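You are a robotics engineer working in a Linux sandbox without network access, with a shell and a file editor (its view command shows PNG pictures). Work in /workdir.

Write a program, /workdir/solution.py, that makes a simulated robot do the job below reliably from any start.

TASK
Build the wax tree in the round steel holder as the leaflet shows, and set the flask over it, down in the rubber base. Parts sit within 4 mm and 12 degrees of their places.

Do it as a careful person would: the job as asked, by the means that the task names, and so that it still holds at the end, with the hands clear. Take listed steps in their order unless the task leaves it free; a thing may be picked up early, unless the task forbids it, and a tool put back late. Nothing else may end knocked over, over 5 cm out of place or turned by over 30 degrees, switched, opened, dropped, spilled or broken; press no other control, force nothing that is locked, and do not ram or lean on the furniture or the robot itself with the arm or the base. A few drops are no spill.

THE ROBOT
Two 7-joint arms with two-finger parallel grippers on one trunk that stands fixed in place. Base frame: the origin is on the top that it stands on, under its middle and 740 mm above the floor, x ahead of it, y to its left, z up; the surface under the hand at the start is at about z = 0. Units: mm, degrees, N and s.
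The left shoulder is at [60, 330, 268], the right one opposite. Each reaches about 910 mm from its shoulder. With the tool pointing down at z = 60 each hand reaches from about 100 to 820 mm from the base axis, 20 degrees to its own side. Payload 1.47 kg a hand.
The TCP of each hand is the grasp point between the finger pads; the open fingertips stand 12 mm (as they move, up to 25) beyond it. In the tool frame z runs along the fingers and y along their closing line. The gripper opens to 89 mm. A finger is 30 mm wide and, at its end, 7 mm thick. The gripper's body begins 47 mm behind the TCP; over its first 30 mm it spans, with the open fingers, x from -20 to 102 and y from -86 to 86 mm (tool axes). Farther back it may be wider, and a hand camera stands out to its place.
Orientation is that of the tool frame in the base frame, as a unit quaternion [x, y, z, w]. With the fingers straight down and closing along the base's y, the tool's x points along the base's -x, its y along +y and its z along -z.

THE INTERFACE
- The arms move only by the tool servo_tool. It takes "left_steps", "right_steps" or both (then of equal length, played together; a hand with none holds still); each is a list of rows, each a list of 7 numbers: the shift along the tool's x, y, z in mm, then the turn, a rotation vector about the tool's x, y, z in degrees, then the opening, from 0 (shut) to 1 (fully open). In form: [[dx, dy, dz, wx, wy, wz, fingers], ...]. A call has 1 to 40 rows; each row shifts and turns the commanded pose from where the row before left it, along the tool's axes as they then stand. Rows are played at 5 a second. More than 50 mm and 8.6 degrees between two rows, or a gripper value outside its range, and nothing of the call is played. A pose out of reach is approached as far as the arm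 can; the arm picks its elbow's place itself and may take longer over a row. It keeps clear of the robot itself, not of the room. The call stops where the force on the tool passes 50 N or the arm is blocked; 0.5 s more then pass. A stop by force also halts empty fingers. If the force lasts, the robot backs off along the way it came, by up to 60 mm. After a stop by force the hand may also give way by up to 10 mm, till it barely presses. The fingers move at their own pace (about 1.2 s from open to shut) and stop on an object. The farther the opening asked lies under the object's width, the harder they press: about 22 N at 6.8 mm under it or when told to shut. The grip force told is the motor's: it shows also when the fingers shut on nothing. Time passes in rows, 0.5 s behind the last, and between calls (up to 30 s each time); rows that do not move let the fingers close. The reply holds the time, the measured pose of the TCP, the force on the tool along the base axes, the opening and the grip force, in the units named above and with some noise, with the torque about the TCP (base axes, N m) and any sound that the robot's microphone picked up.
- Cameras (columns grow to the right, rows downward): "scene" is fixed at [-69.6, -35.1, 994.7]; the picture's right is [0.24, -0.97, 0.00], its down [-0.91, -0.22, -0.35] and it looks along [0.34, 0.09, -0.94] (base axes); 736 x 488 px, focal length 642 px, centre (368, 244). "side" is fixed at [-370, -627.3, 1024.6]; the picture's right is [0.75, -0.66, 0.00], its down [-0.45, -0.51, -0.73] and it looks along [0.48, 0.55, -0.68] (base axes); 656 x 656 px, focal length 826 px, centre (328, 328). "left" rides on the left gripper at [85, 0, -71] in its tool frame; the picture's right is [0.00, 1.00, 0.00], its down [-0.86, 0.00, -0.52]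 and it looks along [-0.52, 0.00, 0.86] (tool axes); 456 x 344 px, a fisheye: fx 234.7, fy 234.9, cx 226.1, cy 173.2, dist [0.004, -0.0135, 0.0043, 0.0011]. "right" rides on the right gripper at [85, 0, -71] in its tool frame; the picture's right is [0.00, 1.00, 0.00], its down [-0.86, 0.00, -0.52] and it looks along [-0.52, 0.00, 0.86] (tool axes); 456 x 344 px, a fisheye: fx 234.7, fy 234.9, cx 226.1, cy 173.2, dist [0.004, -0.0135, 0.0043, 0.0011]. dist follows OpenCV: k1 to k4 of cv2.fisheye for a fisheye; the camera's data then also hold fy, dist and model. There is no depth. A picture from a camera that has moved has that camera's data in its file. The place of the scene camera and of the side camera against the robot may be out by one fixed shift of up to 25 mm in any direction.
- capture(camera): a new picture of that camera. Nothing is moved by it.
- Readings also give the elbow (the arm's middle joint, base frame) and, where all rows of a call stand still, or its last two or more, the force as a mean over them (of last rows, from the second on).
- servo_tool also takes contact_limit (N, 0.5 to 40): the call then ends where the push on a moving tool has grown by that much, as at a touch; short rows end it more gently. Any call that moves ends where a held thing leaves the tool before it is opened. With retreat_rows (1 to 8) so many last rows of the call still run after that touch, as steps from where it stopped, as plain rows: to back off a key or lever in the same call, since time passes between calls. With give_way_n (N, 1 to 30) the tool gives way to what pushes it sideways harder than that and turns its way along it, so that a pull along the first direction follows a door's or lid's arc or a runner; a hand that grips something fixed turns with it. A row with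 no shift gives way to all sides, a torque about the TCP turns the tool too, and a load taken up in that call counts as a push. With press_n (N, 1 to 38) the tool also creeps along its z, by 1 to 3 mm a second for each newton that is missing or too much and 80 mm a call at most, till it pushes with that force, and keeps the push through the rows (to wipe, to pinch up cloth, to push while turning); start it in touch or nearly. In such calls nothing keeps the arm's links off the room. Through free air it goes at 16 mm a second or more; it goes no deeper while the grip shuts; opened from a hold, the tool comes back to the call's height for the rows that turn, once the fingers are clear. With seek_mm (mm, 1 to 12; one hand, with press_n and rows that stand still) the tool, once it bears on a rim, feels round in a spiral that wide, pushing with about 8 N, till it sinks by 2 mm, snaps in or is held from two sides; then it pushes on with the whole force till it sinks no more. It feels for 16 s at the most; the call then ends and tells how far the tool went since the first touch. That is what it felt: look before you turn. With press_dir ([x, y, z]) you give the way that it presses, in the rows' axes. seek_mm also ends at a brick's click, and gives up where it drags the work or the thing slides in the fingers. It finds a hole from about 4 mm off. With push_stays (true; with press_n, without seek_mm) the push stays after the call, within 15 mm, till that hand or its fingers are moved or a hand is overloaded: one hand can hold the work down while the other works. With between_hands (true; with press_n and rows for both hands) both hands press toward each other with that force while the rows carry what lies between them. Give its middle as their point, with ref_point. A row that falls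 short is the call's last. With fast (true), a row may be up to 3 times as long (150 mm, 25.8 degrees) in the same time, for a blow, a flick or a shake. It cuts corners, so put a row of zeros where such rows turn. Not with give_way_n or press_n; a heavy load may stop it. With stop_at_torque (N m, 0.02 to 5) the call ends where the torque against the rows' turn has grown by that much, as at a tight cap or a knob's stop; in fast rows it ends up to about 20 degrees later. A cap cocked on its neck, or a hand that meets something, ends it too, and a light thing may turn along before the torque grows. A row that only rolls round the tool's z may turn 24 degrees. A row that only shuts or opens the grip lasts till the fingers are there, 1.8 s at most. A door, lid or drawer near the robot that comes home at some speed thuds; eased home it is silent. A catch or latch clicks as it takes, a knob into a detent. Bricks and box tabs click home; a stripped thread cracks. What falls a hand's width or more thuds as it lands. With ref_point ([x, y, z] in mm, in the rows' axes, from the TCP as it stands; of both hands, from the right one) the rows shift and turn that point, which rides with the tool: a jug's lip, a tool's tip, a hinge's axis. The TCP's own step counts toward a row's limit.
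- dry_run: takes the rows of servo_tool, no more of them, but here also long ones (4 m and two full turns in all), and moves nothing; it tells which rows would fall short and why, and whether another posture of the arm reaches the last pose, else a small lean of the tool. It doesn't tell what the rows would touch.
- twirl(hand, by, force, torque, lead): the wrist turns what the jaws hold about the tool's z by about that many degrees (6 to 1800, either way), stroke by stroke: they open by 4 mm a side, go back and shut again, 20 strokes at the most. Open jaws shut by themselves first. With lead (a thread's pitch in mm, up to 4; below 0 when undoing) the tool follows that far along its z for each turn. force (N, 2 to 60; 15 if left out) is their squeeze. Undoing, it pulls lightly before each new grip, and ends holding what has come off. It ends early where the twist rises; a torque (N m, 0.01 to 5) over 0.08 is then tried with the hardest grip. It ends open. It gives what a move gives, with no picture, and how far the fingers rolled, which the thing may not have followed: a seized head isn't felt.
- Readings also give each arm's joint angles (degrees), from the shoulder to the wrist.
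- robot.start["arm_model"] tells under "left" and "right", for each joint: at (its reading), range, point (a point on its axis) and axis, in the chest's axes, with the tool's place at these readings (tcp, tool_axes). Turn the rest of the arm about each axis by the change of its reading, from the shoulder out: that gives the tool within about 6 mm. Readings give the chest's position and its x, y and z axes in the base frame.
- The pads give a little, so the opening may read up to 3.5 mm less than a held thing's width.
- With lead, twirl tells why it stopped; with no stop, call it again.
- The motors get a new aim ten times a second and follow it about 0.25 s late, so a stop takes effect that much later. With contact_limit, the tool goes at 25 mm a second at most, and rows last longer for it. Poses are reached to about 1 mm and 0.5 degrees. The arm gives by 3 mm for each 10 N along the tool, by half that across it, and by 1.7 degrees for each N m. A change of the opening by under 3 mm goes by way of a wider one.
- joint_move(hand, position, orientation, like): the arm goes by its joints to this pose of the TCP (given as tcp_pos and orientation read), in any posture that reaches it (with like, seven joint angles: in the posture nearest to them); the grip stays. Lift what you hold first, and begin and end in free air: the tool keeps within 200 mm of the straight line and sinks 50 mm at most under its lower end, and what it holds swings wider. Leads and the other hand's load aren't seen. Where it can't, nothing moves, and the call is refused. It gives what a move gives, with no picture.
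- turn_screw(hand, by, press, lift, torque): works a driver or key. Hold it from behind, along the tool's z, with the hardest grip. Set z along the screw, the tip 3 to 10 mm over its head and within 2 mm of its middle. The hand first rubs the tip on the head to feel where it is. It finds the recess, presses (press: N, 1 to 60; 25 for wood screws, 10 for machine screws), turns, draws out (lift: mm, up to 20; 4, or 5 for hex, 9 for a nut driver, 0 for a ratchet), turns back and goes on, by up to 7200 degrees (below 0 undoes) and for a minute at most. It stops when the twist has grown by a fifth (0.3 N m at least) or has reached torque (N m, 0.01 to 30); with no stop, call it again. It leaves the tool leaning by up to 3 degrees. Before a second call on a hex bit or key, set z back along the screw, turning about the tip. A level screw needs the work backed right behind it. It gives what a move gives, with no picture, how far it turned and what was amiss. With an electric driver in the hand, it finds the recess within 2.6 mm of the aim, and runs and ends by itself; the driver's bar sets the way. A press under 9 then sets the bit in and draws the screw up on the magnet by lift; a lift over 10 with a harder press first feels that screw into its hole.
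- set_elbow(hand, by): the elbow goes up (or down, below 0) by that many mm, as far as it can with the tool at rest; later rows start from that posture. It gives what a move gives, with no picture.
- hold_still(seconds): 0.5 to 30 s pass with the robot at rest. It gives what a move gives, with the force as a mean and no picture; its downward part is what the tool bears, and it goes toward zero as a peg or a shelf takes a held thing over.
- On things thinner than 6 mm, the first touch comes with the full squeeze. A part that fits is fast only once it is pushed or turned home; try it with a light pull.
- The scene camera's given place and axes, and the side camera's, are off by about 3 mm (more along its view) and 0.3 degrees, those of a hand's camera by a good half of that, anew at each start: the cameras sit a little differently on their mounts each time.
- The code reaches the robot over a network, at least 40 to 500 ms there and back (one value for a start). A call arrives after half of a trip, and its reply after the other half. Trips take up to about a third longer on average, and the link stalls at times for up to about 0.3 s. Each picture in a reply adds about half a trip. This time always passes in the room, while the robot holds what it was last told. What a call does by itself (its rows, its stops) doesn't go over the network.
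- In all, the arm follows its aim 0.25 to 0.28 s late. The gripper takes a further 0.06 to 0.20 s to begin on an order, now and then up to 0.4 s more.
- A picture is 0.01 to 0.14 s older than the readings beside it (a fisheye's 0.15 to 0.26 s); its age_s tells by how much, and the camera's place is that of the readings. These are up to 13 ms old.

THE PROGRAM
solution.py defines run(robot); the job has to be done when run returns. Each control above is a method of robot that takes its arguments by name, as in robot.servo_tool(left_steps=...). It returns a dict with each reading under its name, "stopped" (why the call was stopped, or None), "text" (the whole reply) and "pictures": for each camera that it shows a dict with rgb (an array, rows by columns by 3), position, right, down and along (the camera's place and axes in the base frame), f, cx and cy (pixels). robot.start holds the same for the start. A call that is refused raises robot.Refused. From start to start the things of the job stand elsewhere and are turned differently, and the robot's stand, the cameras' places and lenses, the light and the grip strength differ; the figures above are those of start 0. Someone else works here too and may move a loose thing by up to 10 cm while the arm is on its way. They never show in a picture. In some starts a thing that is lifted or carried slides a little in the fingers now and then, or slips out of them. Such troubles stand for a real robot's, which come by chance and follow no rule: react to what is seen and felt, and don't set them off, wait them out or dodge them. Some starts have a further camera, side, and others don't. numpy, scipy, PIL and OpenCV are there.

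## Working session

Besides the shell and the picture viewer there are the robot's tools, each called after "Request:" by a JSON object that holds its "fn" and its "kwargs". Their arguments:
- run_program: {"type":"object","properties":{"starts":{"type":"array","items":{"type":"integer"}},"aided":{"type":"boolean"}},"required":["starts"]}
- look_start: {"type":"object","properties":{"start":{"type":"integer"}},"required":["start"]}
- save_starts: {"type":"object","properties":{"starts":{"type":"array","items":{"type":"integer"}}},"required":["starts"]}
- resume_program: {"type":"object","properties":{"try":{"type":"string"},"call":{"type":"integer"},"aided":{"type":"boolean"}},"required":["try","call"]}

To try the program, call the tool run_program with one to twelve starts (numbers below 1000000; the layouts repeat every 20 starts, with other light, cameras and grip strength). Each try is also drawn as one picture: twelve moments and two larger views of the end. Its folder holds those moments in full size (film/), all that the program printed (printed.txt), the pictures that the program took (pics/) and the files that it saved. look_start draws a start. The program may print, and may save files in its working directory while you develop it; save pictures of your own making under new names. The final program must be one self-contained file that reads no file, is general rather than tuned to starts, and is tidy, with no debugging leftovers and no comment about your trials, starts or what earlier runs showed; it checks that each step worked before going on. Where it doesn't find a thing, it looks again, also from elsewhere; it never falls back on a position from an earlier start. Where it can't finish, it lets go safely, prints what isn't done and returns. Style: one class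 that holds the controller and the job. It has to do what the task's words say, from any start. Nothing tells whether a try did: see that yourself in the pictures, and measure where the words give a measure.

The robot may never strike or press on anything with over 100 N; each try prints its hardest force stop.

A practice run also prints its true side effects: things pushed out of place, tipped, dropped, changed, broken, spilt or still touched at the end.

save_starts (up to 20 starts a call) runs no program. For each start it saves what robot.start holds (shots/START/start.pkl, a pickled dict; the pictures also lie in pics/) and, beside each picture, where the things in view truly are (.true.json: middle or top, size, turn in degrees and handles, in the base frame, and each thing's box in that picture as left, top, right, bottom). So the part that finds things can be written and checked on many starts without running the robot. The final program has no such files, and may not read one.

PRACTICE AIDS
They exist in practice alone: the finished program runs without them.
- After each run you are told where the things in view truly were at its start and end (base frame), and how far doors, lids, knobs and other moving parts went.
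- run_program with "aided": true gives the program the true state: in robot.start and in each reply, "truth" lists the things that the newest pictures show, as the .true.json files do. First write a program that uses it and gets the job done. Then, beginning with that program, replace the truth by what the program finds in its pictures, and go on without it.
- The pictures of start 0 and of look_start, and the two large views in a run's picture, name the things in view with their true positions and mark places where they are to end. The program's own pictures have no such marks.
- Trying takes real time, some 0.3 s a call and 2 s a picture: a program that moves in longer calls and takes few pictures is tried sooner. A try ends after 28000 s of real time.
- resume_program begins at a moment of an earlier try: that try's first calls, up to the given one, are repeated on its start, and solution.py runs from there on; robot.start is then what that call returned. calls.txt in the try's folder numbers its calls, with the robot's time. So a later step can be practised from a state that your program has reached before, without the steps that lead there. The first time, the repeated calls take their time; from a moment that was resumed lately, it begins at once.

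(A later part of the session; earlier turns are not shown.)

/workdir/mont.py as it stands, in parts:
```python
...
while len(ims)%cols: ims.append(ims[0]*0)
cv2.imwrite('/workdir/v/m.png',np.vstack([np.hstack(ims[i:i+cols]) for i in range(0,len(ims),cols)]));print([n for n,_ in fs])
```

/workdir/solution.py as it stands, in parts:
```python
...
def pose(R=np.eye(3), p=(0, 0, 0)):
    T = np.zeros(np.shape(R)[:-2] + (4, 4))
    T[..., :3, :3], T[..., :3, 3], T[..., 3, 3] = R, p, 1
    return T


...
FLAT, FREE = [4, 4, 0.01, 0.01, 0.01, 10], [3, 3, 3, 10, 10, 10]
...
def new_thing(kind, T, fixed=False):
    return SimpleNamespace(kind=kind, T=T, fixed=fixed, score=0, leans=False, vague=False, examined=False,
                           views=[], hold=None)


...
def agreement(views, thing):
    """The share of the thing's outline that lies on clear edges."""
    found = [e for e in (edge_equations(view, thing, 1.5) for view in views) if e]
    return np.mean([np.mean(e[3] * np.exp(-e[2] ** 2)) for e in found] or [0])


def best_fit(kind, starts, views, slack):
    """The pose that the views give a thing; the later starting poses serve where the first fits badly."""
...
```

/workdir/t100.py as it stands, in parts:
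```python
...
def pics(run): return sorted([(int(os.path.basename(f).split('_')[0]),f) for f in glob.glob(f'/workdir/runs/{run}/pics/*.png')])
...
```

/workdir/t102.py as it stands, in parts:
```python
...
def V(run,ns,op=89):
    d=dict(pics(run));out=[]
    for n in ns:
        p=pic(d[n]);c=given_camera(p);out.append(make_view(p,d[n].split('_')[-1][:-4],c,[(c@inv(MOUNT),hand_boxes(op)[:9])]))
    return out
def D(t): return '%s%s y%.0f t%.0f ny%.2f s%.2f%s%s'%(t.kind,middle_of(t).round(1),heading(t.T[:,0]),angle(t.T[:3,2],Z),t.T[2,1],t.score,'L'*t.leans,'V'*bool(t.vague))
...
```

Request:
{"fn": "run_program", "kwargs": {"starts": [720,740,722,724,726,728,731,734,735,737]}}

```text
start 720: the program ran to its end; ended at 1738 s after 1124 calls; force stops 0; side effects: none; picture: runs/043_start720/film.png
truly, at the start (base frame, mm): rubber sprue base middle [404.0, -260.0, 10.0], turned -164.0 degrees; short wax trunk middle [214.0, -45.0, 14.0], turned -148.0 degrees; wax runner middle [462.0, -31.0, 9.0], turned 81.0 degrees; green signet pattern middle [168.0, 325.0, 4.0], turned 110.0 degrees; green signet pattern middle [354.0, 339.0, 4.0], turned -20.0 degrees; green signet pattern middle [322.0, 253.0, 4.0], turned 27.0 degrees; green signet pattern middle [377.0, -53.0, 8.0], turned 16.0 degrees; green signet pattern middle [302.0, 71.0, 4.0], turned -19.0 degrees; long wax trunk middle [255.0, -149.0, 23.0], turned -2.0 degrees; wax runner middle [273.0, -306.0, 9.0], turned 119.0 degrees; blue band pattern middle [231.0, 224.0, 25.0], turned -6.0 degrees; blue band pattern middle [227.0, 185.0, 25.0], turned -6.0 degrees; blue band pattern middle [223.0, 145.0, 25.0], turned -6.0 degrees; blue band pattern middle [218.0, 105.0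, 25.0], turned -6.0 degrees; blue band pattern middle [214.0, 65.0, 25.0], turned -6.0 degrees; purple heart pattern middle [320.0, -87.0, 22.0], turned 112.0 degrees
truly, at the end (base frame, mm): rubber sprue base middle [337.0, -70.0, 14.0], turned -166.0 degrees; short wax trunk middle [337.0, -70.0, 26.0], turned -157.0 degrees; wax runner middle [336.0, -67.0, 41.0], turned -163.0 degrees; green signet pattern middle [328.0, -98.0, 55.0], turned 75.0 degrees; green signet pattern middle [329.0, -41.0, 55.0], turned 108.0 degrees; green signet pattern middle [307.0, -68.0, 55.0], turned -179.0 degrees; green signet pattern middle [359.0, -86.0, 55.0], turned -35.0 degrees; green signet pattern middle [360.0, -52.0, 55.0], turned 35.0 degrees; long wax trunk middle [337.0, -70.0, 65.0], turned -2.0 degrees; wax runner middle [335.0, -70.0, 89.0], turned -90.0 degrees; blue band pattern middle [327.0, -99.0, 102.0], turned 72.0 degrees; blue band pattern middle [329.0, -43.0, 102.0], turned 109.0 degrees; blue band pattern middle [362.0, -86.0, 102.0], turned 144.0 degrees; blue band pattern middle [308.0, -70.0, 102.0], turned 0.0 degrees; blue band pattern middle [361.0, -53.0, 102.0], turned -144.0 degrees; purple heart pattern middle [337.0, -70.0, 108.0], turned 90.0 degrees

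start 740: the program ran to its end; ended at 1545 s after 1183 calls; force stops 0; side effects: none; picture: runs/043_start740/film.png
truly, at the start (base frame, mm): rubber sprue base middle [404.0, -260.0, 10.0], turned -164.0 degrees; short wax trunk middle [214.0, -45.0, 14.0], turned -148.0 degrees; wax runner middle [462.0, -31.0, 9.0], turned 81.0 degrees; green signet pattern middle [168.0, 325.0, 4.0], turned 110.0 degrees; green signet pattern middle [354.0, 339.0, 4.0], turned -20.0 degrees; green signet pattern middle [322.0, 253.0, 4.0], turned 27.0 degrees; green signet pattern middle [377.0, -53.0, 8.0], turned 16.0 degrees; green signet pattern middle [302.0, 71.0, 4.0], turned -19.0 degrees; long wax trunk middle [255.0, -149.0, 23.0], turned -2.0 degrees; wax runner middle [273.0, -306.0, 9.0], turned 119.0 degrees; blue band pattern middle [231.0, 224.0, 25.0], turned -6.0 degrees; blue band pattern middle [227.0, 185.0, 25.0], turned -6.0 degrees; blue band pattern middle [223.0, 145.0, 25.0], turned -6.0 degrees; blue band pattern middle [218.0, 105.0, 25.0], turned -6.0 degrees; blue band pattern middle [214.0, 65.0, 25.0], turned -6.0 degrees; purple heart pattern middle [320.0, -87.0, 22.0], turned 112.0 degrees
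truly, at the end (base frame, mm): rubber sprue base middle [337.0, -70.0, 14.0], turned -172.0 degrees; short wax trunk middle [337.0, -70.0, 26.0], turned -151.0 degrees; wax runner middle [336.0, -68.0, 41.0], turned -161.0 degrees; green signet pattern middle [328.0, -100.0, 55.0], turned 70.0 degrees; green signet pattern middle [327.0, -45.0, 55.0], turned 106.0 degrees; green signet pattern middle [308.0, -73.0, 55.0], turned 179.0 degrees; green signet pattern middle [360.0, -89.0, 55.0], turned -34.0 degrees; green signet pattern middle [360.0, -55.0, 55.0], turned 37.0 degrees; long wax trunk middle [337.0, -71.0, 65.0], turned 7.0 degrees; wax runner middle [336.0, -74.0, 89.0], turned -18.0 degrees; blue band pattern middle [328.0, -98.0, 102.0], turned 72.0 degrees; blue band pattern middle [327.0, -45.0, 102.0], turned 108.0 degrees; blue band pattern middle [359.0, -87.0, 102.0], turned 144.0 degrees; blue band pattern middle [307.0, -69.0, 102.0], turned 0.0 degrees; blue band pattern middle [360.0, -56.0, 102.0], turned -145.0 degrees; purple heart pattern middle [337.0, -71.0, 108.0], turned 90.0 degrees

start 722: the program ran to its end; ended at 1571 s after 1260 calls; force stops 0; side effects: none; picture: runs/043_start722/film.png
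truly, at the start (base frame, mm): rubber sprue base middle [411.0, -266.0, 10.0], turned -86.0 degrees; short wax trunk middle [152.0, 272.0, 14.0], turned 86.0 degrees; wax runner middle [171.0, -199.0, 9.0], turned 148.0 degrees; green signet pattern middle [510.0, 253.0, 4.0], turned -135.0 degrees; green signet pattern middle [413.0, 233.0, 4.0], turned 17.0 degrees; green signet pattern middle [452.0, 105.0, 4.0], turned 2.0 degrees; green signet pattern middle [273.0, -227.0, 4.0], turned 159.0 degrees; green signet pattern middle [444.0, -164.0, 4.0], turned -174.0 degrees; long wax trunk middle [240.0, -166.0, 23.0], turned -91.0 degrees; wax runner middle [205.0, -339.0, 9.0], turned -1.0 degrees; blue band pattern middle [172.0, 206.0, 25.0], turned 32.0 degrees; blue band pattern middle [194.0, 172.0, 25.0], turned 32.0 degrees; blue band pattern middle [215.0, 138.0, 25.0], turned 32.0 degrees; blue band pattern middle [236.0, 104.0, 25.0], turned 32.0 degrees; blue band pattern middle [258.0, 71.0, 25.0], turned 32.0 degrees; purple heart pattern middle [168.0, -66.0, 18.0], turned 1.0 degrees
truly, at the end (base frame, mm): rubber sprue base middle [338.0, -70.0, 14.0], turned -85.0 degrees; short wax trunk middle [338.0, -70.0, 26.0], turned 121.0 degrees; wax runner middle [335.0, -70.0, 41.0], turned -89.0 degrees; green signet pattern middle [330.0, -42.0, 55.0], turned 106.0 degrees; green signet pattern middle [363.0, -88.0, 55.0], turned -34.0 degrees; green signet pattern middle [330.0, -96.0, 55.0], turned -104.0 degrees; green signet pattern middle [310.0, -72.0, 55.0], turned -175.0 degrees; green signet pattern middle [363.0, -52.0, 55.0], turned 36.0 degrees; long wax trunk middle [338.0, -70.0, 65.0], turned -97.0 degrees; wax runner middle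 [340.0, -69.0, 89.0], turned 125.0 degrees; blue band pattern middle [328.0, -98.0, 102.0], turned 72.0 degrees; blue band pattern middle [329.0, -42.0, 102.0], turned 106.0 degrees; blue band pattern middle [361.0, -88.0, 102.0], turned 141.0 degrees; blue band pattern middle [309.0, -70.0, 102.0], turned 176.0 degrees; blue band pattern middle [361.0, -53.0, 102.0], turned 37.0 degrees; purple heart pattern middle [338.0, -70.0, 108.0], turned 90.0 degrees

start 724: the program ran to its end; ended at 1543 s after 1106 calls; force stops 0; side effects: none; picture: runs/043_start724/film.png
truly, at the start (base frame, mm): rubber sprue base middle [320.0, -282.0, 10.0], turned 118.0 degrees; short wax trunk middle [365.0, 64.0, 14.0], turned -97.0 degrees; wax runner middle [334.0, -104.0, 9.0], turned -72.0 degrees; green signet pattern middle [214.0, 244.0, 4.0], turned 80.0 degrees; green signet pattern middle [222.0, 339.0, 4.0], turned 65.0 degrees; green signet pattern middle [332.0, 213.0, 4.0], turned 81.0 degrees; green signet pattern middle [89.0, -104.0, 4.0], turned 40.0 degrees; green signet pattern middle [204.0, -117.0, 12.0], turned 112.0 degrees; long wax trunk middle [401.0, -149.0, 23.0], turned 104.0 degrees; wax runner middle [180.0, -255.0, 9.0], turned -50.0 degrees; blue band pattern middle [181.0, 134.0, 25.0], turned -18.0 degrees; blue band pattern middle [168.0, 96.0, 25.0], turned -18.0 degrees; blue band pattern middle [156.0, 58.0, 25.0], turned -18.0 degrees; blue band pattern middle [143.0, 20.0, 25.0], turned -18.0 degrees; blue band pattern middle [130.0, -18.0, 25.0], turned -18.0 degrees; purple heart pattern middle [362.0, 19.0, 18.0], turned -155.0 degrees
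truly, at the end (base frame, mm): rubber sprue base middle [237.0, -71.0, 14.0], turned 122.0 degrees; short wax trunk middle [237.0, -71.0, 26.0], turned -103.0 degrees; wax runner middle [239.0, -73.0, 41.0], turned 54.0 degrees; green signet pattern middle [262.0, -87.0, 55.0], turned -35.0 degrees; green signet pattern middle [230.0, -99.0, 55.0], turned -110.0 degrees; green signet pattern middle [229.0, -43.0, 55.0], turned 109.0 degrees; green signet pattern middle [262.0, -53.0, 55.0], turned 36.0 degrees; long wax trunk middle [238.0, -71.0, 65.0], turned 99.0 degrees; wax runner middle [240.0, -70.0, 89.0], turned 126.0 degrees; blue band pattern middle [229.0, -99.0, 102.0], turned 72.0 degrees; blue band pattern middle [228.0, -45.0, 102.0], turned 108.0 degrees; blue band pattern middle [261.0, -88.0, 102.0], turned 142.0 degrees; blue band pattern middle [209.0, -71.0, 102.0], turned -1.0 degrees; blue band pattern middle [261.0, -55.0, 102.0], turned -144.0 degrees; purple heart pattern middle [238.0, -71.0, 108.0], turned -90.0 degrees; perforated steel flask middle [237.0, -71.0, 74.0], turned -45.0 degrees

start 726: the program ran to its end; ended at 1461 s after 1150 calls; force stops 0; side effects: none; picture: runs/043_start726/film.png
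truly, at the start (base frame, mm): rubber sprue base middle [399.0, -216.0, 10.0], turned -28.0 degrees; short wax trunk middle [425.0, 210.0, 14.0], turned 179.0 degrees; wax runner middle [198.0, -272.0, 9.0], turned -162.0 degrees; green signet pattern middle [177.0, 21.0, 4.0], turned -26.0 degrees; green signet pattern middle [288.0, 37.0, 13.0], turned 148.0 degrees; green signet pattern middle [96.0, 12.0, 4.0], turned 53.0 degrees; green signet pattern middle [268.0, -202.0, 4.0], turned -160.0 degrees; green signet pattern middle [78.0, -90.0, 4.0], turned -118.0 degrees; long wax trunk middle [278.0, -24.0, 27.0], turned 75.0 degrees; wax runner middle [408.0, -35.0, 9.0], turned 165.0 degrees; blue band pattern middle [255.0, 268.0, 25.0], turned -1.0 degrees; blue band pattern middle [254.0, 228.0, 25.0], turned -1.0 degrees; blue band pattern middle [254.0, 188.0, 25.0], turned -1.0 degrees; blue band pattern middle [253.0, 148.0, 25.0], turned -1.0 degrees; blue band pattern middle [253.0, 108.0, 25.0], turned -1.0 degrees; purple heart pattern middle [379.0, 37.0, 18.0], turned 32.0 degrees
truly, at the end (base frame, mm): rubber sprue base middle [286.0, -19.0, 14.0], turned -29.0 degrees; short wax trunk middle [286.0, -20.0, 26.0], turned 177.0 degrees; wax runner middle [285.0, -22.0, 89.0], turned -18.0 degrees; green signet pattern middle [275.0, 8.0, 55.0], turned 109.0 degrees; green signet pattern middle [308.0, -4.0, 55.0], turned -143.0 degrees; green signet pattern middle [311.0, -38.0, 55.0], turned -30.0 degrees; green signet pattern middle [256.0, -18.0, 55.0], turned -177.0 degrees; green signet pattern middle [278.0, -45.0, 55.0], turned -109.0 degrees; long wax trunk middle [286.0, -19.0, 65.0], turned 84.0 degrees; wax runner middle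 [288.0, -18.0, 41.0], turned 126.0 degrees; blue band pattern middle [277.0, -47.0, 102.0], turned -108.0 degrees; blue band pattern middle [278.0, 9.0, 102.0], turned -71.0 degrees; blue band pattern middle [309.0, -37.0, 102.0], turned 145.0 degrees; blue band pattern middle [257.0, -20.0, 102.0], turned 179.0 degrees; blue band pattern middle [309.0, -3.0, 102.0], turned 33.0 degrees; purple heart pattern middle [286.0, -20.0, 108.0], turned 90.0 degrees

start 728: the program ran to its end; ended at 1292 s after 962 calls; force stops 0; side effects: none; picture: runs/043_start728/film.png
truly, at the start (base frame, mm): rubber sprue base middle [324.0, -208.0, 10.0], turned 78.0 degrees; short wax trunk middle [195.0, 435.0, 14.0], turned 64.0 degrees; wax runner middle [128.0, 114.0, 9.0], turned 6.0 degrees; green signet pattern middle [103.0, 204.0, 4.0], turned -153.0 degrees; green signet pattern middle [183.0, -124.0, 4.0], turned 145.0 degrees; green signet pattern middle [291.0, 377.0, 4.0], turned -109.0 degrees; green signet pattern middle [448.0, -16.0, 4.0], turned 92.0 degrees; green signet pattern middle [444.0, 299.0, 4.0], turned -96.0 degrees; long wax trunk middle [300.0, -83.0, 23.0], turned -165.0 degrees; wax runner middle [218.0, 48.0, 9.0], turned -13.0 degrees; blue band pattern middle [302.0, 315.0, 25.0], turned 0.0 degrees; blue band pattern middle [302.0, 275.0, 25.0], turned 0.0 degrees; blue band pattern middle [302.0, 235.0, 25.0], turned 0.0 degrees; blue band pattern middle [302.0, 195.0, 25.0], turned 0.0 degrees; blue band pattern middle [302.0, 155.0, 25.0], turned 0.0 degrees; purple heart pattern middle [396.0, -73.0, 18.0], turned -126.0 degrees
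truly, at the end (base frame, mm): rubber sprue base middle [337.0, 30.0, 14.0], turned 77.0 degrees; short wax trunk middle [337.0, 30.0, 26.0], turned 75.0 degrees; wax runner middle [339.0, 31.0, 89.0], turned 127.0 degrees; green signet pattern middle [330.0, 2.0, 55.0], turned -106.0 degrees; green signet pattern middle [363.0, 47.0, 55.0], turned 43.0 degrees; green signet pattern middle [359.0, 12.0, 55.0], turned 146.0 degrees; green signet pattern middle [326.0, 57.0, 55.0], turned 106.0 degrees; green signet pattern middle [309.0, 32.0, 55.0], turned -178.0 degrees; long wax trunk middle [337.0, 30.0, 65.0], turned -171.0 degrees; wax runner middle [339.0, 32.0, 41.0], turned 126.0 degrees; blue band pattern middle [329.0, 0.0, 102.0], turned 71.0 degrees; blue band pattern middle [327.0, 55.0, 102.0], turned -71.0 degrees; blue band pattern middle [361.0, 11.0, 102.0], turned 145.0 degrees; blue band pattern middle [309.0, 28.0, 102.0], turned -178.0 degrees; blue band pattern middle [362.0, 47.0, 102.0], turned -142.0 degrees; purple heart pattern middle [337.0, 30.0, 108.0], turned -89.0 degrees

start 731: the program ran to its end; ended at 2070 s after 1291 calls; force stops 0; side effects: none; picture: runs/043_start731/film.png
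truly, at the start (base frame, mm): rubber sprue base middle [349.0, -175.0, 10.0], turned -90.0 degrees; short wax trunk middle [289.0, 12.0, 18.0], turned -175.0 degrees; wax runner middle [49.0, -218.0, 9.0], turned 175.0 degrees; green signet pattern middle [291.0, 108.0, 4.0], turned -168.0 degrees; green signet pattern middle [97.0, -35.0, 4.0], turned 58.0 degrees; green signet pattern middle [94.0, 52.0, 4.0], turned -83.0 degrees; green signet pattern middle [281.0, -45.0, 8.0], turned -171.0 degrees; green signet pattern middle [136.0, -159.0, 4.0], turned 110.0 degrees; long wax trunk middle [316.0, 264.0, 23.0], turned 92.0 degrees; wax runner middle [404.0, -56.0, 9.0], turned 33.0 degrees; blue band pattern middle [252.0, 265.0, 25.0], turned 0.0 degrees; blue band pattern middle [252.0, 225.0, 25.0], turned 0.0 degrees; blue band pattern middle [252.0, 185.0, 25.0], turned 0.0 degrees; blue band pattern middle [252.0, 145.0, 25.0], turned 0.0 degrees; blue band pattern middle [252.0, 105.0, 25.0], turned 0.0 degrees; purple heart pattern middle [53.0, 232.0, 18.0], turned 153.0 degrees
truly, at the end (base frame, mm): rubber sprue base middle [287.0, -20.0, 14.0], turned -85.0 degrees; short wax trunk middle [287.0, -20.0, 26.0], turned -167.0 degrees; wax runner middle [290.0, -18.0, 41.0], turned 126.0 degrees; green signet pattern middle [277.0, 7.0, 55.0], turned 107.0 degrees; green signet pattern middle [258.0, -21.0, 55.0], turned -176.0 degrees; green signet pattern middle [309.0, -3.0, 55.0], turned 36.0 degrees; green signet pattern middle [278.0, -46.0, 55.0], turned 72.0 degrees; long wax trunk middle [287.0, -20.0, 65.0], turned 93.0 degrees; wax runner middle [286.0, -17.0, 89.0], turned -162.0 degrees; blue band pattern middle [278.0, -48.0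, 102.0], turned -108.0 degrees; blue band pattern middle [277.0, 6.0, 102.0], turned -71.0 degrees; blue band pattern middle [310.0, -38.0, 102.0], turned 144.0 degrees; blue band pattern middle [258.0, -20.0, 102.0], turned 179.0 degrees; blue band pattern middle [310.0, -4.0, 102.0], turned 36.0 degrees; purple heart pattern middle [287.0, -20.0, 108.0], turned 90.0 degrees; perforated steel flask middle [287.0, -20.0, 74.0], turned -127.0 degrees

start 734: the program ran to its end; ended at 1841 s after 1096 calls; force stops 0; side effects: none; picture: runs/043_start734/film.png
truly, at the start (base frame, mm): rubber sprue base middle [492.0, -322.0, 10.0], turned 8.0 degrees; short wax trunk middle [127.0, -74.0, 14.0], turned -51.0 degrees; wax runner middle [442.0, -164.0, 9.0], turned 82.0 degrees; green signet pattern middle [210.0, 43.0, 4.0], turned 4.0 degrees; green signet pattern middle [251.0, 7.0, 4.0], turned 133.0 degrees; green signet pattern middle [172.0, -175.0, 4.0], turned 21.0 degrees; green signet pattern middle [459.0, 43.0, 4.0], turned 60.0 degrees; green signet pattern middle [502.0, -104.0, 4.0], turned -109.0 degrees; long wax trunk middle [448.0, 183.0, 23.0], turned -72.0 degrees; wax runner middle [262.0, -254.0, 9.0], turned -170.0 degrees; blue band pattern middle [299.0, 265.0, 25.0], turned 8.0 degrees; blue band pattern middle [305.0, 225.0, 25.0], turned 8.0 degrees; blue band pattern middle [310.0, 186.0, 25.0], turned 8.0 degrees; blue band pattern middle [316.0, 146.0, 25.0], turned 8.0 degrees; blue band pattern middle [322.0, 107.0, 25.0], turned 8.0 degrees; purple heart pattern middle [172.0, 92.0, 18.0], turned 25.0 degrees
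truly, at the end (base frame, mm): rubber sprue base middle [336.0, -70.0, 14.0], turned 10.0 degrees; short wax trunk middle [336.0, -71.0, 26.0], turned -47.0 degrees; wax runner middle [336.0, -68.0, 41.0], turned -160.0 degrees; green signet pattern middle [362.0, -87.0, 55.0], turned 149.0 degrees; green signet pattern middle [361.0, -52.0, 55.0], turned 42.0 degrees; green signet pattern middle [328.0, -43.0, 55.0], turned 111.0 degrees; green signet pattern middle [330.0, -98.0, 55.0], turned 73.0 degrees; green signet pattern middle [309.0, -71.0, 55.0], turned -175.0 degrees; long wax trunk middle [337.0, -71.0, 65.0], turned -70.0 degrees; wax runner middle [336.0, -74.0, 89.0], turned -15.0 degrees; blue band pattern middle [330.0, -98.0, 102.0], turned 73.0 degrees; blue band pattern middle [325.0, -45.0, 102.0], turned -68.0 degrees; blue band pattern middle [363.0, -87.0, 102.0], turned 147.0 degrees; blue band pattern middle [308.0, -72.0, 102.0], turned 2.0 degrees; blue band pattern middle [360.0, -55.0, 102.0], turned -140.0 degrees; purple heart pattern middle [337.0, -72.0, 108.0], turned -89.0 degrees

start 735: the program ran to its end; ended at 2416 s after 1476 calls; force stops 0; side effects: none; picture: runs/043_start735/film.png
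truly, at the start (base frame, mm): rubber sprue base middle [362.0, -267.0, 10.0], turned 59.0 degrees; short wax trunk middle [261.0, -171.0, 14.0], turned -90.0 degrees; wax runner middle [195.0, -220.0, 9.0], turned 172.0 degrees; green signet pattern middle [421.0, 231.0, 4.0], turned 160.0 degrees; green signet pattern middle [425.0, 179.0, 4.0], turned -24.0 degrees; green signet pattern middle [134.0, -95.0, 4.0], turned 116.0 degrees; green signet pattern middle [343.0, -136.0, 4.0], turned 134.0 degrees; green signet pattern middle [424.0, -37.0, 4.0], turned -91.0 degrees; long wax trunk middle [330.0, 261.0, 23.0], turned 136.0 degrees; wax runner middle [128.0, 6.0, 9.0], turned -7.0 degrees; blue band pattern middle [193.0, 261.0, 25.0], turned 10.0 degrees; blue band pattern middle [200.0, 222.0, 25.0], turned 10.0 degrees; blue band pattern middle [207.0, 183.0, 25.0], turned 10.0 degrees; blue band pattern middle [215.0, 143.0, 25.0], turned 10.0 degrees; blue band pattern middle [222.0, 104.0, 25.0], turned 10.0 degrees; purple heart pattern middle [255.0, 334.0, 18.0], turned 28.0 degrees
truly, at the end (base frame, mm): rubber sprue base middle [287.0, -21.0, 14.0], turned 90.0 degrees; short wax trunk middle [287.0, -20.0, 26.0], turned -55.0 degrees; wax runner middle [286.0, -23.0, 89.0], turned -19.0 degrees; green signet pattern middle [279.0, 8.0, 55.0], turned -74.0 degrees; green signet pattern middle [312.0, -36.0, 55.0], turned -38.0 degrees; green signet pattern middle [260.0, -21.0, 55.0], turned -179.0 degrees; green signet pattern middle [312.0, -2.0, 55.0], turned 42.0 degrees; green signet pattern middle [280.0, -48.0, 55.0], turned 75.0 degrees; long wax trunk middle [288.0, -20.0, 65.0], turned 144.0 degrees; wax runner middle [285.0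, -21.0, 41.0], turned -90.0 degrees; blue band pattern middle [278.0, -48.0, 102.0], turned 72.0 degrees; blue band pattern middle [278.0, 7.0, 102.0], turned -76.0 degrees; blue band pattern middle [310.0, -38.0, 102.0], turned 142.0 degrees; blue band pattern middle [258.0, -21.0, 102.0], turned -180.0 degrees; blue band pattern middle [311.0, -4.0, 102.0], turned 36.0 degrees; purple heart pattern middle [287.0, -21.0, 108.0], turned 90.0 degrees

start 737: the program ran to its end; ended at 1676 s after 1156 calls; force stops 0; side effects: none; picture: runs/043_start737/film.png
truly, at the start (base frame, mm): rubber sprue base middle [495.0, -221.0, 10.0], turned 83.0 degrees; short wax trunk middle [172.0, 170.0, 14.0], turned 97.0 degrees; wax runner middle [288.0, -231.0, 9.0], turned -70.0 degrees; green signet pattern middle [481.0, 155.0, 4.0], turned -55.0 degrees; green signet pattern middle [189.0, 104.0, 4.0], turned -16.0 degrees; green signet pattern middle [166.0, 304.0, 4.0], turned 26.0 degrees; green signet pattern middle [312.0, -17.0, 13.0], turned -5.0 degrees; green signet pattern middle [200.0, -176.0, 4.0], turned -136.0 degrees; long wax trunk middle [249.0, 6.0, 23.0], turned -71.0 degrees; wax runner middle [180.0, -34.0, 9.0], turned 157.0 degrees; blue band pattern middle [312.0, 231.0, 25.0], turned 2.0 degrees; blue band pattern middle [313.0, 191.0, 25.0], turned 2.0 degrees; blue band pattern middle [315.0, 151.0, 25.0], turned 2.0 degrees; blue band pattern middle [316.0, 111.0, 25.0], turned 2.0 degrees; blue band pattern middle [318.0, 71.0, 25.0], turned 2.0 degrees; purple heart pattern middle [290.0, 329.0, 18.0], turned -155.0 degrees
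truly, at the end (base frame, mm): rubber sprue base middle [336.0, -70.0, 14.0], turned 82.0 degrees; short wax trunk middle [336.0, -70.0, 26.0], turned 101.0 degrees; wax runner middle [338.0, -71.0, 89.0], turned 54.0 degrees; green signet pattern middle [361.0, -88.0, 55.0], turned -34.0 degrees; green signet pattern middle [309.0, -71.0, 55.0], turned -177.0 degrees; green signet pattern middle [329.0, -98.0, 55.0], turned -107.0 degrees; green signet pattern middle [361.0, -52.0, 55.0], turned 41.0 degrees; green signet pattern middle [325.0, -43.0, 55.0], turned 112.0 degrees; long wax trunk middle [336.0, -70.0, 65.0], turned -72.0 degrees; wax runner middle [338.0, -68.0, 41.0], turned 126.0 degrees; blue band pattern middle [326.0, -96.0, 102.0], turned -108.0 degrees; blue band pattern middle [326.0, -41.0, 102.0], turned 108.0 degrees; blue band pattern middle [358.0, -86.0, 102.0], turned 144.0 degrees; blue band pattern middle [307.0, -70.0, 102.0], turned 1.0 degrees; blue band pattern middle [359.0, -51.0, 102.0], turned -141.0 degrees; purple heart pattern middle [336.0, -70.0, 108.0], turned -90.0 degrees
```

```bash
cd /workdir; cmp solution.py runs/043_start720/solution.py && echo same; wc -c runs/043_*/printed.txt 2>&1 | head -12; cat > t114.py <<'E'
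from t102 import *
H={720:(337,-70),740:(337,-70),722:(338,-70),724:(237,-71),726:(286,-19),728:(337,30),731:(287,-20),734:(336,-70),735:(287,-21),737:(336,-70)}
ims=[]
for s,h in H.items():
    R='043_start%d'%s;P=pics(R);v=V(R,[n for n,_ in P[-3:]])
    T=best_fit('flask',[pose(p=(*h,z)) for z in (9,16,23)],v,FREE);t=new_thing('flask',T)
    print(s,D(t),'ag%.2f'%agreement(v,t))
    im=cv2.imread(P[-1][1]);im=(255*(im/255.)**0.75).astype('uint8')[20:280,98:358];im=cv2.resize(im,None,fx=1.3,fy=1.3);cv2.putText(im,str(s),(3,14),0,0.5,(0,255,255),1);ims.append(im)
cv2.imwrite('/workdir/v/m.png',np.vstack([np.hstack(ims[i:i+5]) for i in (0,5)]))
E
python t114.py
```

```text
same
0 runs/043_start720/printed.txt
0 runs/043_start722/printed.txt
0 runs/043_start724/printed.txt
0 runs/043_start726/printed.txt
0 runs/043_start728/printed.txt
0 runs/043_start731/printed.txt
0 runs/043_start734/printed.txt
0 runs/043_start735/printed.txt
0 runs/043_start737/printed.txt
0 runs/043_start740/printed.txt
0 total
720 flask[336.7 -70.6  75.3] y-7 t0 ny-0.00 s0.00 ag0.50
740 flask[337.3 -70.8  73.5] y2 t1 ny-0.01 s0.00 ag0.41
722 flask[338.4 -70.4  72.6] y5 t1 ny-0.01 s0.00 ag0.49
724 flask[237.5 -70.1  74.6] y-2 t1 ny-0.02 s0.00 ag0.39
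726 flask[285.4 -18.6  75.7] y1 t0 ny-0.01 s0.00 ag0.60
728 flask[337.2  31.4  72.8] y1 t0 ny-0.01 s0.00 ag0.60
731 flask[288.4 -19.8  74.8] y-0 t0 ny-0.01 s0.00 ag0.56
734 flask[335.6 -72.4  72.7] y-4 t1 ny0.00 s0.00 ag0.47
735 flask[285.9 -21.4  71.5] y1 t0 ny0.00 s0.00 ag0.61
737 flask[335.4 -70.4  72.7] y3 t0 ny0.00 s0.00 ag0.58
```

View /workdir/v/m.png

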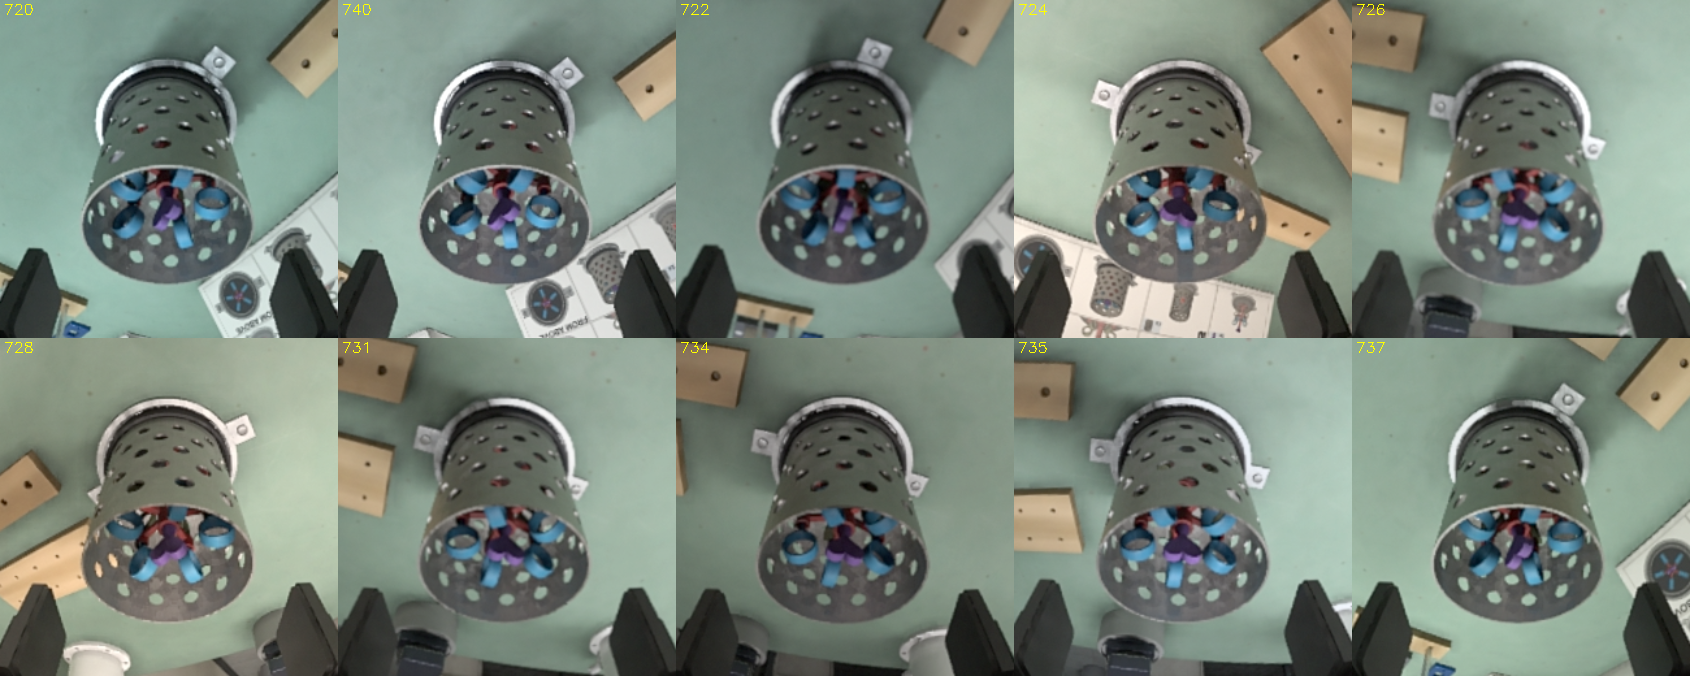

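```bash
cd /workdir; cat > t115.py <<'E'
import glob,os,cv2,numpy as np,json
def pics(run): return sorted([(int(os.path.basename(f).split('_')[0]),f) for f in glob.glob(f'{run}/pics/*.png')])
def load(f,label,W=300):
    im=cv2.imread(f);im=cv2.resize(im,(W,W*344//456));im=(255*(im/255.)**0.75).astype('uint8');cv2.putText(im,label,(3,14),0,0.5,(0,255,255),1);return im
out=[]
for r in sorted(glob.glob('runs/043_*')):
    C=[l.split() for l in open(r+'/calls.txt')];P=[p for p in pics(r) if p[0]>0]
    k=0;ev=[]
    for a,b in zip(C,C[1:]):
        if a[3]=='capture': k+=1
        if a[3]=='hold_still' and b[3]!='capture': ev.append((int(a[0]),a[1],k))
    print(r,len(P),sum(c[3]=='capture' for c in C))
    for n,t,k in ev:
        print('   ',n,t,'pic',P[k-1][0],''.join(c[3][0] for c in C[max(0,n-16):n-1]),'|',''.join(c[3][0] for c in C[n:n+30]))
ims=[]
for s in (724,731):
    P=pics('runs/043_start%d'%s)
    for n,f in P[-9:-6]:
        im=cv2.imread(f)[30:220,130:330];im=cv2.resize((255*(im/255.)**0.6).astype('uint8'),None,fx=2.4,fy=2.4,interpolation=cv2.INTER_CUBIC);cv2.putText(im,'%d %d'%(s,n),(3,14),0,0.5,(0,255,255),1);ims.append(im)
cv2.imwrite('v/m.png',np.vstack([np.hstack(ims[i:i+3]) for i in (0,3)]))
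E
python t115.py
```

```text
runs/043_start720 184 184
runs/043_start722 217 217
    324 402.8 pic 369 ccjhccjjjjjjjhc | jjjjjjjjhccjhccjjjjjjhchjjjjjj
    348 427.2 pic 395 hccjhccjjjjjjhc | jjjjjjjjhccjhccjjjjjjhcdsssssh
    457 551.0 pic 508 ssjjjhccjhccjhc | jhccjhccjhchjhccjhccjhcdsssssh
    469 561.5 pic 521 jhchjhccjhccjhc | jhccjhccjhcdssssshcsssshcjjjjh
    509 605.9 pic 554 cjjjjhcdsssssss | jjjjjshcjjjjshcjjjjhcsjjhcdsss
    1145 1415.8 pic 1214 jhccjhccjjjjjhc | jjjjjjhccjhccjjjjjhchjjjhccjhc
    1166 1437.5 pic 1236 jhccjhccjjjjjhc | jjjhccjhccjjjjjjhcdssssssshcjs
runs/043_start724 187 187
    672 958.1 pic 731 hccjjhccjjjjjhc | jjjjjhccjjhccjjjjjhcdsssssssss
runs/043_start726 198 198
    156 209.5 pic 191 sssjdssssshcjhc | jhcdssssssssjjjdssssshcjjjjhcd
    453 599.4 pic 507 jjjhccjjhccjjhc | jjhccjjhccjjhchjjhccjjhccjjhcd
    468 616.9 pic 523 hjjhccjjhccjjhc | jjhccjjhccjjhcdssssssshcjjjjhc
runs/043_start728 179 179
runs/043_start731 224 224
    143 213.5 pic 177 cjjhcjjhcsjjjhc | jjshcjjhcjhcsjjjhcdsssssjjjhcc
    330 520.4 pic 380 jjjjhccjhccjjhc | jjhccjhccjjhcdssshcsssshcjjhcd
    485 753.3 pic 540 sssjjjhccjhccjj | jdssssshcjshcjjhcjhcsjjjhcdsss
    715 1148.1 pic 780 ssshcsssshcjjhc | jjhcdssssssssjshcjjhcjjhcjhcjh
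    764 1244.1 pic 823 hcsjjhcdsssssss | jshcjjhcjhcjjjhcdssssssshjjjjh
    789 1289.3 pic 848 hcjjjhcdsssssss | jjjjhcjhcjjjshcsjjhcdsssssjjds
    1182 1904.7 pic 1247 jjjhcdsssssjjjj | jjjjjjjjdssssshcjjjjjjjhcdssss
runs/043_start734 178 178
runs/043_start735 254 254
    565 932.2 pic 629 sjjjhccjhccjjhc | jjhccjhccjjjhchjjjhccjhccjjjhc
    580 952.3 pic 644 hjjhccjhccjjjhc | jjjhccjhccjjjhcdsshcsssshcssss
    617 1004.8 pic 680 ssshcsssssshcss | jjshcjhcjjhcjjjhccjhccjjjhcdss
    664 1077.3 pic 728 csssshcsssshcss | jjhcjhcjjhcjjjjdssssshcjjhcdss
    961 1607.2 pic 1008 sssssssssssssss | jjjjhccjjhccjjjjhcdsssssssssss
    1080 1788.5 pic 1148 csjhcdsssssssss | jshcjjhcjjhcsjhcdssssssssshcjs
runs/043_start737 183 183
    425 626.4 pic 475 dsshcsssshcjjhc | jjjjjjjjjhcdssssssjjjjhccjjhcc
    519 767.2 pic 572 hcsssshcjjjjhcd | jjjjjjjshjjjhcdssssssjjjjhccjj
    528 784.5 pic 572 jjjhcdhjjjjjjjs | jjjhcdssssssjjjjhccjjhccjjjjhc
    624 924.9 pic 682 shcsssshcjjjhcd | jjjjjjjjshcjjsjjhchjjjsshsjjjs
    643 956.2 pic 706 jjjjjshcjjsjjhc | jjjsshsjjjshjjjjjjhcdhjjjjjjhc
    649 968.9 pic 706 hcjjsjjhchjjjss | sjjjshjjjjjjhcdhjjjjjjhcdsssss
    655 979.8 pic 706 jhchjjjsshsjjjs | jjjjjjhcdhjjjjjjhcdssssssjjjhc
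    665 994.6 pic 736 sjjjshjjjjjjhcd | jjjjjjhcdssssssjjjhccjjhccjjhc
runs/043_start740 208 208
    729 974.7 pic 792 hcssshcsssshcss | jjjjjjjhccjhccjjjjjhcdsshcsssh
    768 1018.4 pic 832 shcssshcssshcss | jjjjjjshcjhcjjhcjjjjjjhccjhccj
```

View /workdir/v/m.png

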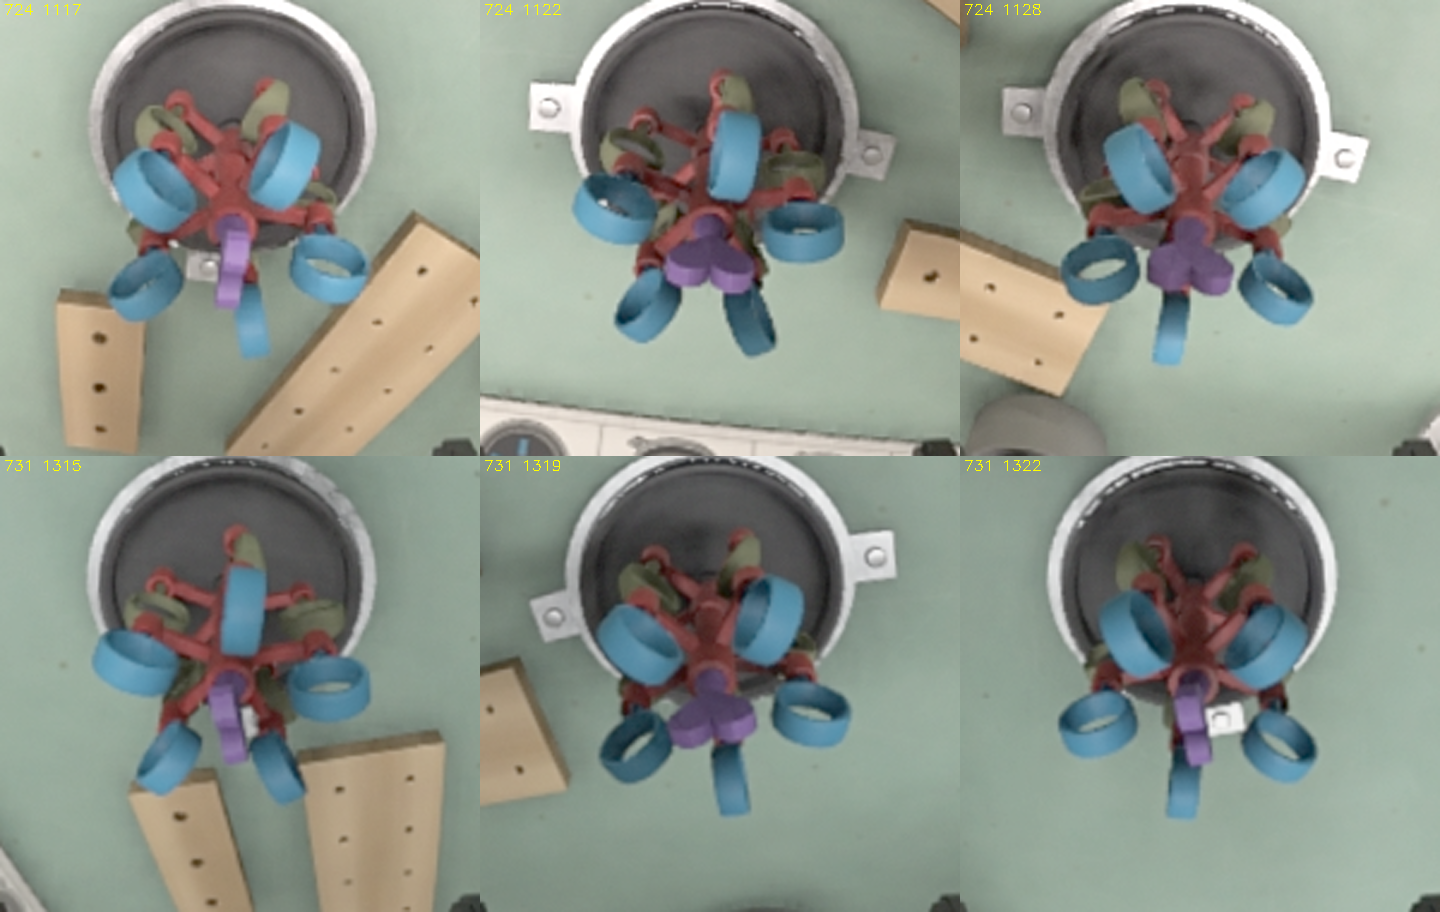

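```bash
cd /workdir; cat > t116.py <<'E'
import glob,os,cv2,numpy as np
def pics(run): return sorted([(int(os.path.basename(f).split('_')[0]),f) for f in glob.glob(f'{run}/pics/*.png')])
def load(f,label,W=280):
    im=cv2.imread(f)[20:280,55:400];im=cv2.resize(im,(W,W*344//456));im=(255*(im/255.)**0.7).astype('uint8');cv2.putText(im,label,(3,14),0,0.5,(0,255,255),1);return im
for name,E in (('a',[(722,554),(731,540),(731,823),(731,848),(731,1247),(737,706)]),('b',[(735,680),(735,728),(735,1008),(735,1148),(740,792),(740,832)])):
    rows=[]
    for s,n in E:
        P=pics('runs/043_start%d'%s);k=[p[0] for p in P].index(n)
        rows.append(np.hstack([load(f,'%d %d%s'%(s,m,'*'*(m==n))) for m,f in P[k-1:k+5]]))
    cv2.imwrite(f'v/{name}.png',np.vstack(rows))
E
python t116.py; sed -n '515,532p;620,668p' runs/043_start737/calls.txt | tr '\n' ';'; sed -n '925,963p' runs/043_start735/calls.txt | tr '\n' ';'
```

```text
515 764.0 s joint_move;516 765.2 s hold_still;517 765.5 s capture;518 766.0 s dry_run;519 767.2 s hold_still;520 771.8 s joint_move;521 773.3 s joint_move;522 774.6 s joint_move;523 776.0 s joint_move;524 777.9 s joint_move;525 779.8 s joint_move;526 781.5 s joint_move;527 783.2 s servo_tool;528 784.5 s hold_still;529 790.1 s joint_move;530 792.0 s joint_move;531 793.4 s joint_move;532 794.7 s hold_still;620 921.6 s joint_move;621 922.9 s hold_still;622 923.2 s capture;623 923.6 s dry_run;624 924.9 s hold_still;625 927.1 s joint_move;626 928.9 s joint_move;627 930.9 s joint_move;628 932.2 s joint_move;629 933.6 s joint_move;630 936.0 s joint_move;631 937.9 s joint_move;632 939.8 s joint_move;633 941.6 s servo_tool;634 942.9 s hold_still;635 943.2 s capture;636 945.3 s joint_move;637 947.1 s joint_move;638 948.4 s servo_tool;639 950.8 s joint_move;640 953.2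 s joint_move;641 954.4 s hold_still;642 954.7 s capture;643 956.2 s hold_still;644 960.9 s joint_move;645 962.8 s joint_move;646 964.2 s joint_move;647 965.8 s servo_tool;648 967.6 s servo_tool;649 968.9 s hold_still;650 971.9 s servo_tool;651 973.3 s joint_move;652 975.1 s joint_move;653 976.9 s joint_move;654 978.5 s servo_tool;655 979.8 s hold_still;656 983.2 s joint_move;657 985.1 s joint_move;658 987.0 s joint_move;659 988.3 s joint_move;660 989.7 s joint_move;661 991.3 s joint_move;662 992.6 s hold_still;663 992.9 s capture;664 993.3 s dry_run;665 994.6 s hold_still;666 997.0 s joint_move;667 998.4 s joint_move;668 999.8 s joint_move;925 1547.2 s joint_move;926 1549.9 s joint_move;927 1552.1 s joint_move;928 1554.2 s joint_move;929 1556.2 s joint_move;930 1558.4 s joint_move;931 1559.8 s hold_still;932 1560.2 s capture;933 1560.8 s dry_run;934 1563.7 s servo_tool;935 1564.8 s servo_tool;936 1567.0 s servo_tool;937 1568.2 s servo_tool;938 1569.2 s servo_tool;939 1572.0 s servo_tool;940 1573.8 s servo_tool;941 1575.1 s servo_tool;942 1576.2 s servo_tool;943 1577.4 s servo_tool;944 1578.4 s servo_tool;945 1581.4 s servo_tool;946 1582.7 s servo_tool;947 1583.8 s servo_tool;948 1586.3 s servo_tool;949 1587.4 s servo_tool;950 1588.5 s servo_tool;951 1591.4 s servo_tool;952 1592.7 s servo_tool;953 1593.8 s servo_tool;954 1594.9 s servo_tool;955 1597.3 s servo_tool;956 1598.5 s servo_tool;957 1599.7 s servo_tool;958 1602.3 s servo_tool;959 1603.5 s servo_tool;960 1605.7 s servo_tool;961 1607.2 s hold_still;962 1609.1 s joint_move;963 1610.8 s joint_move;
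```

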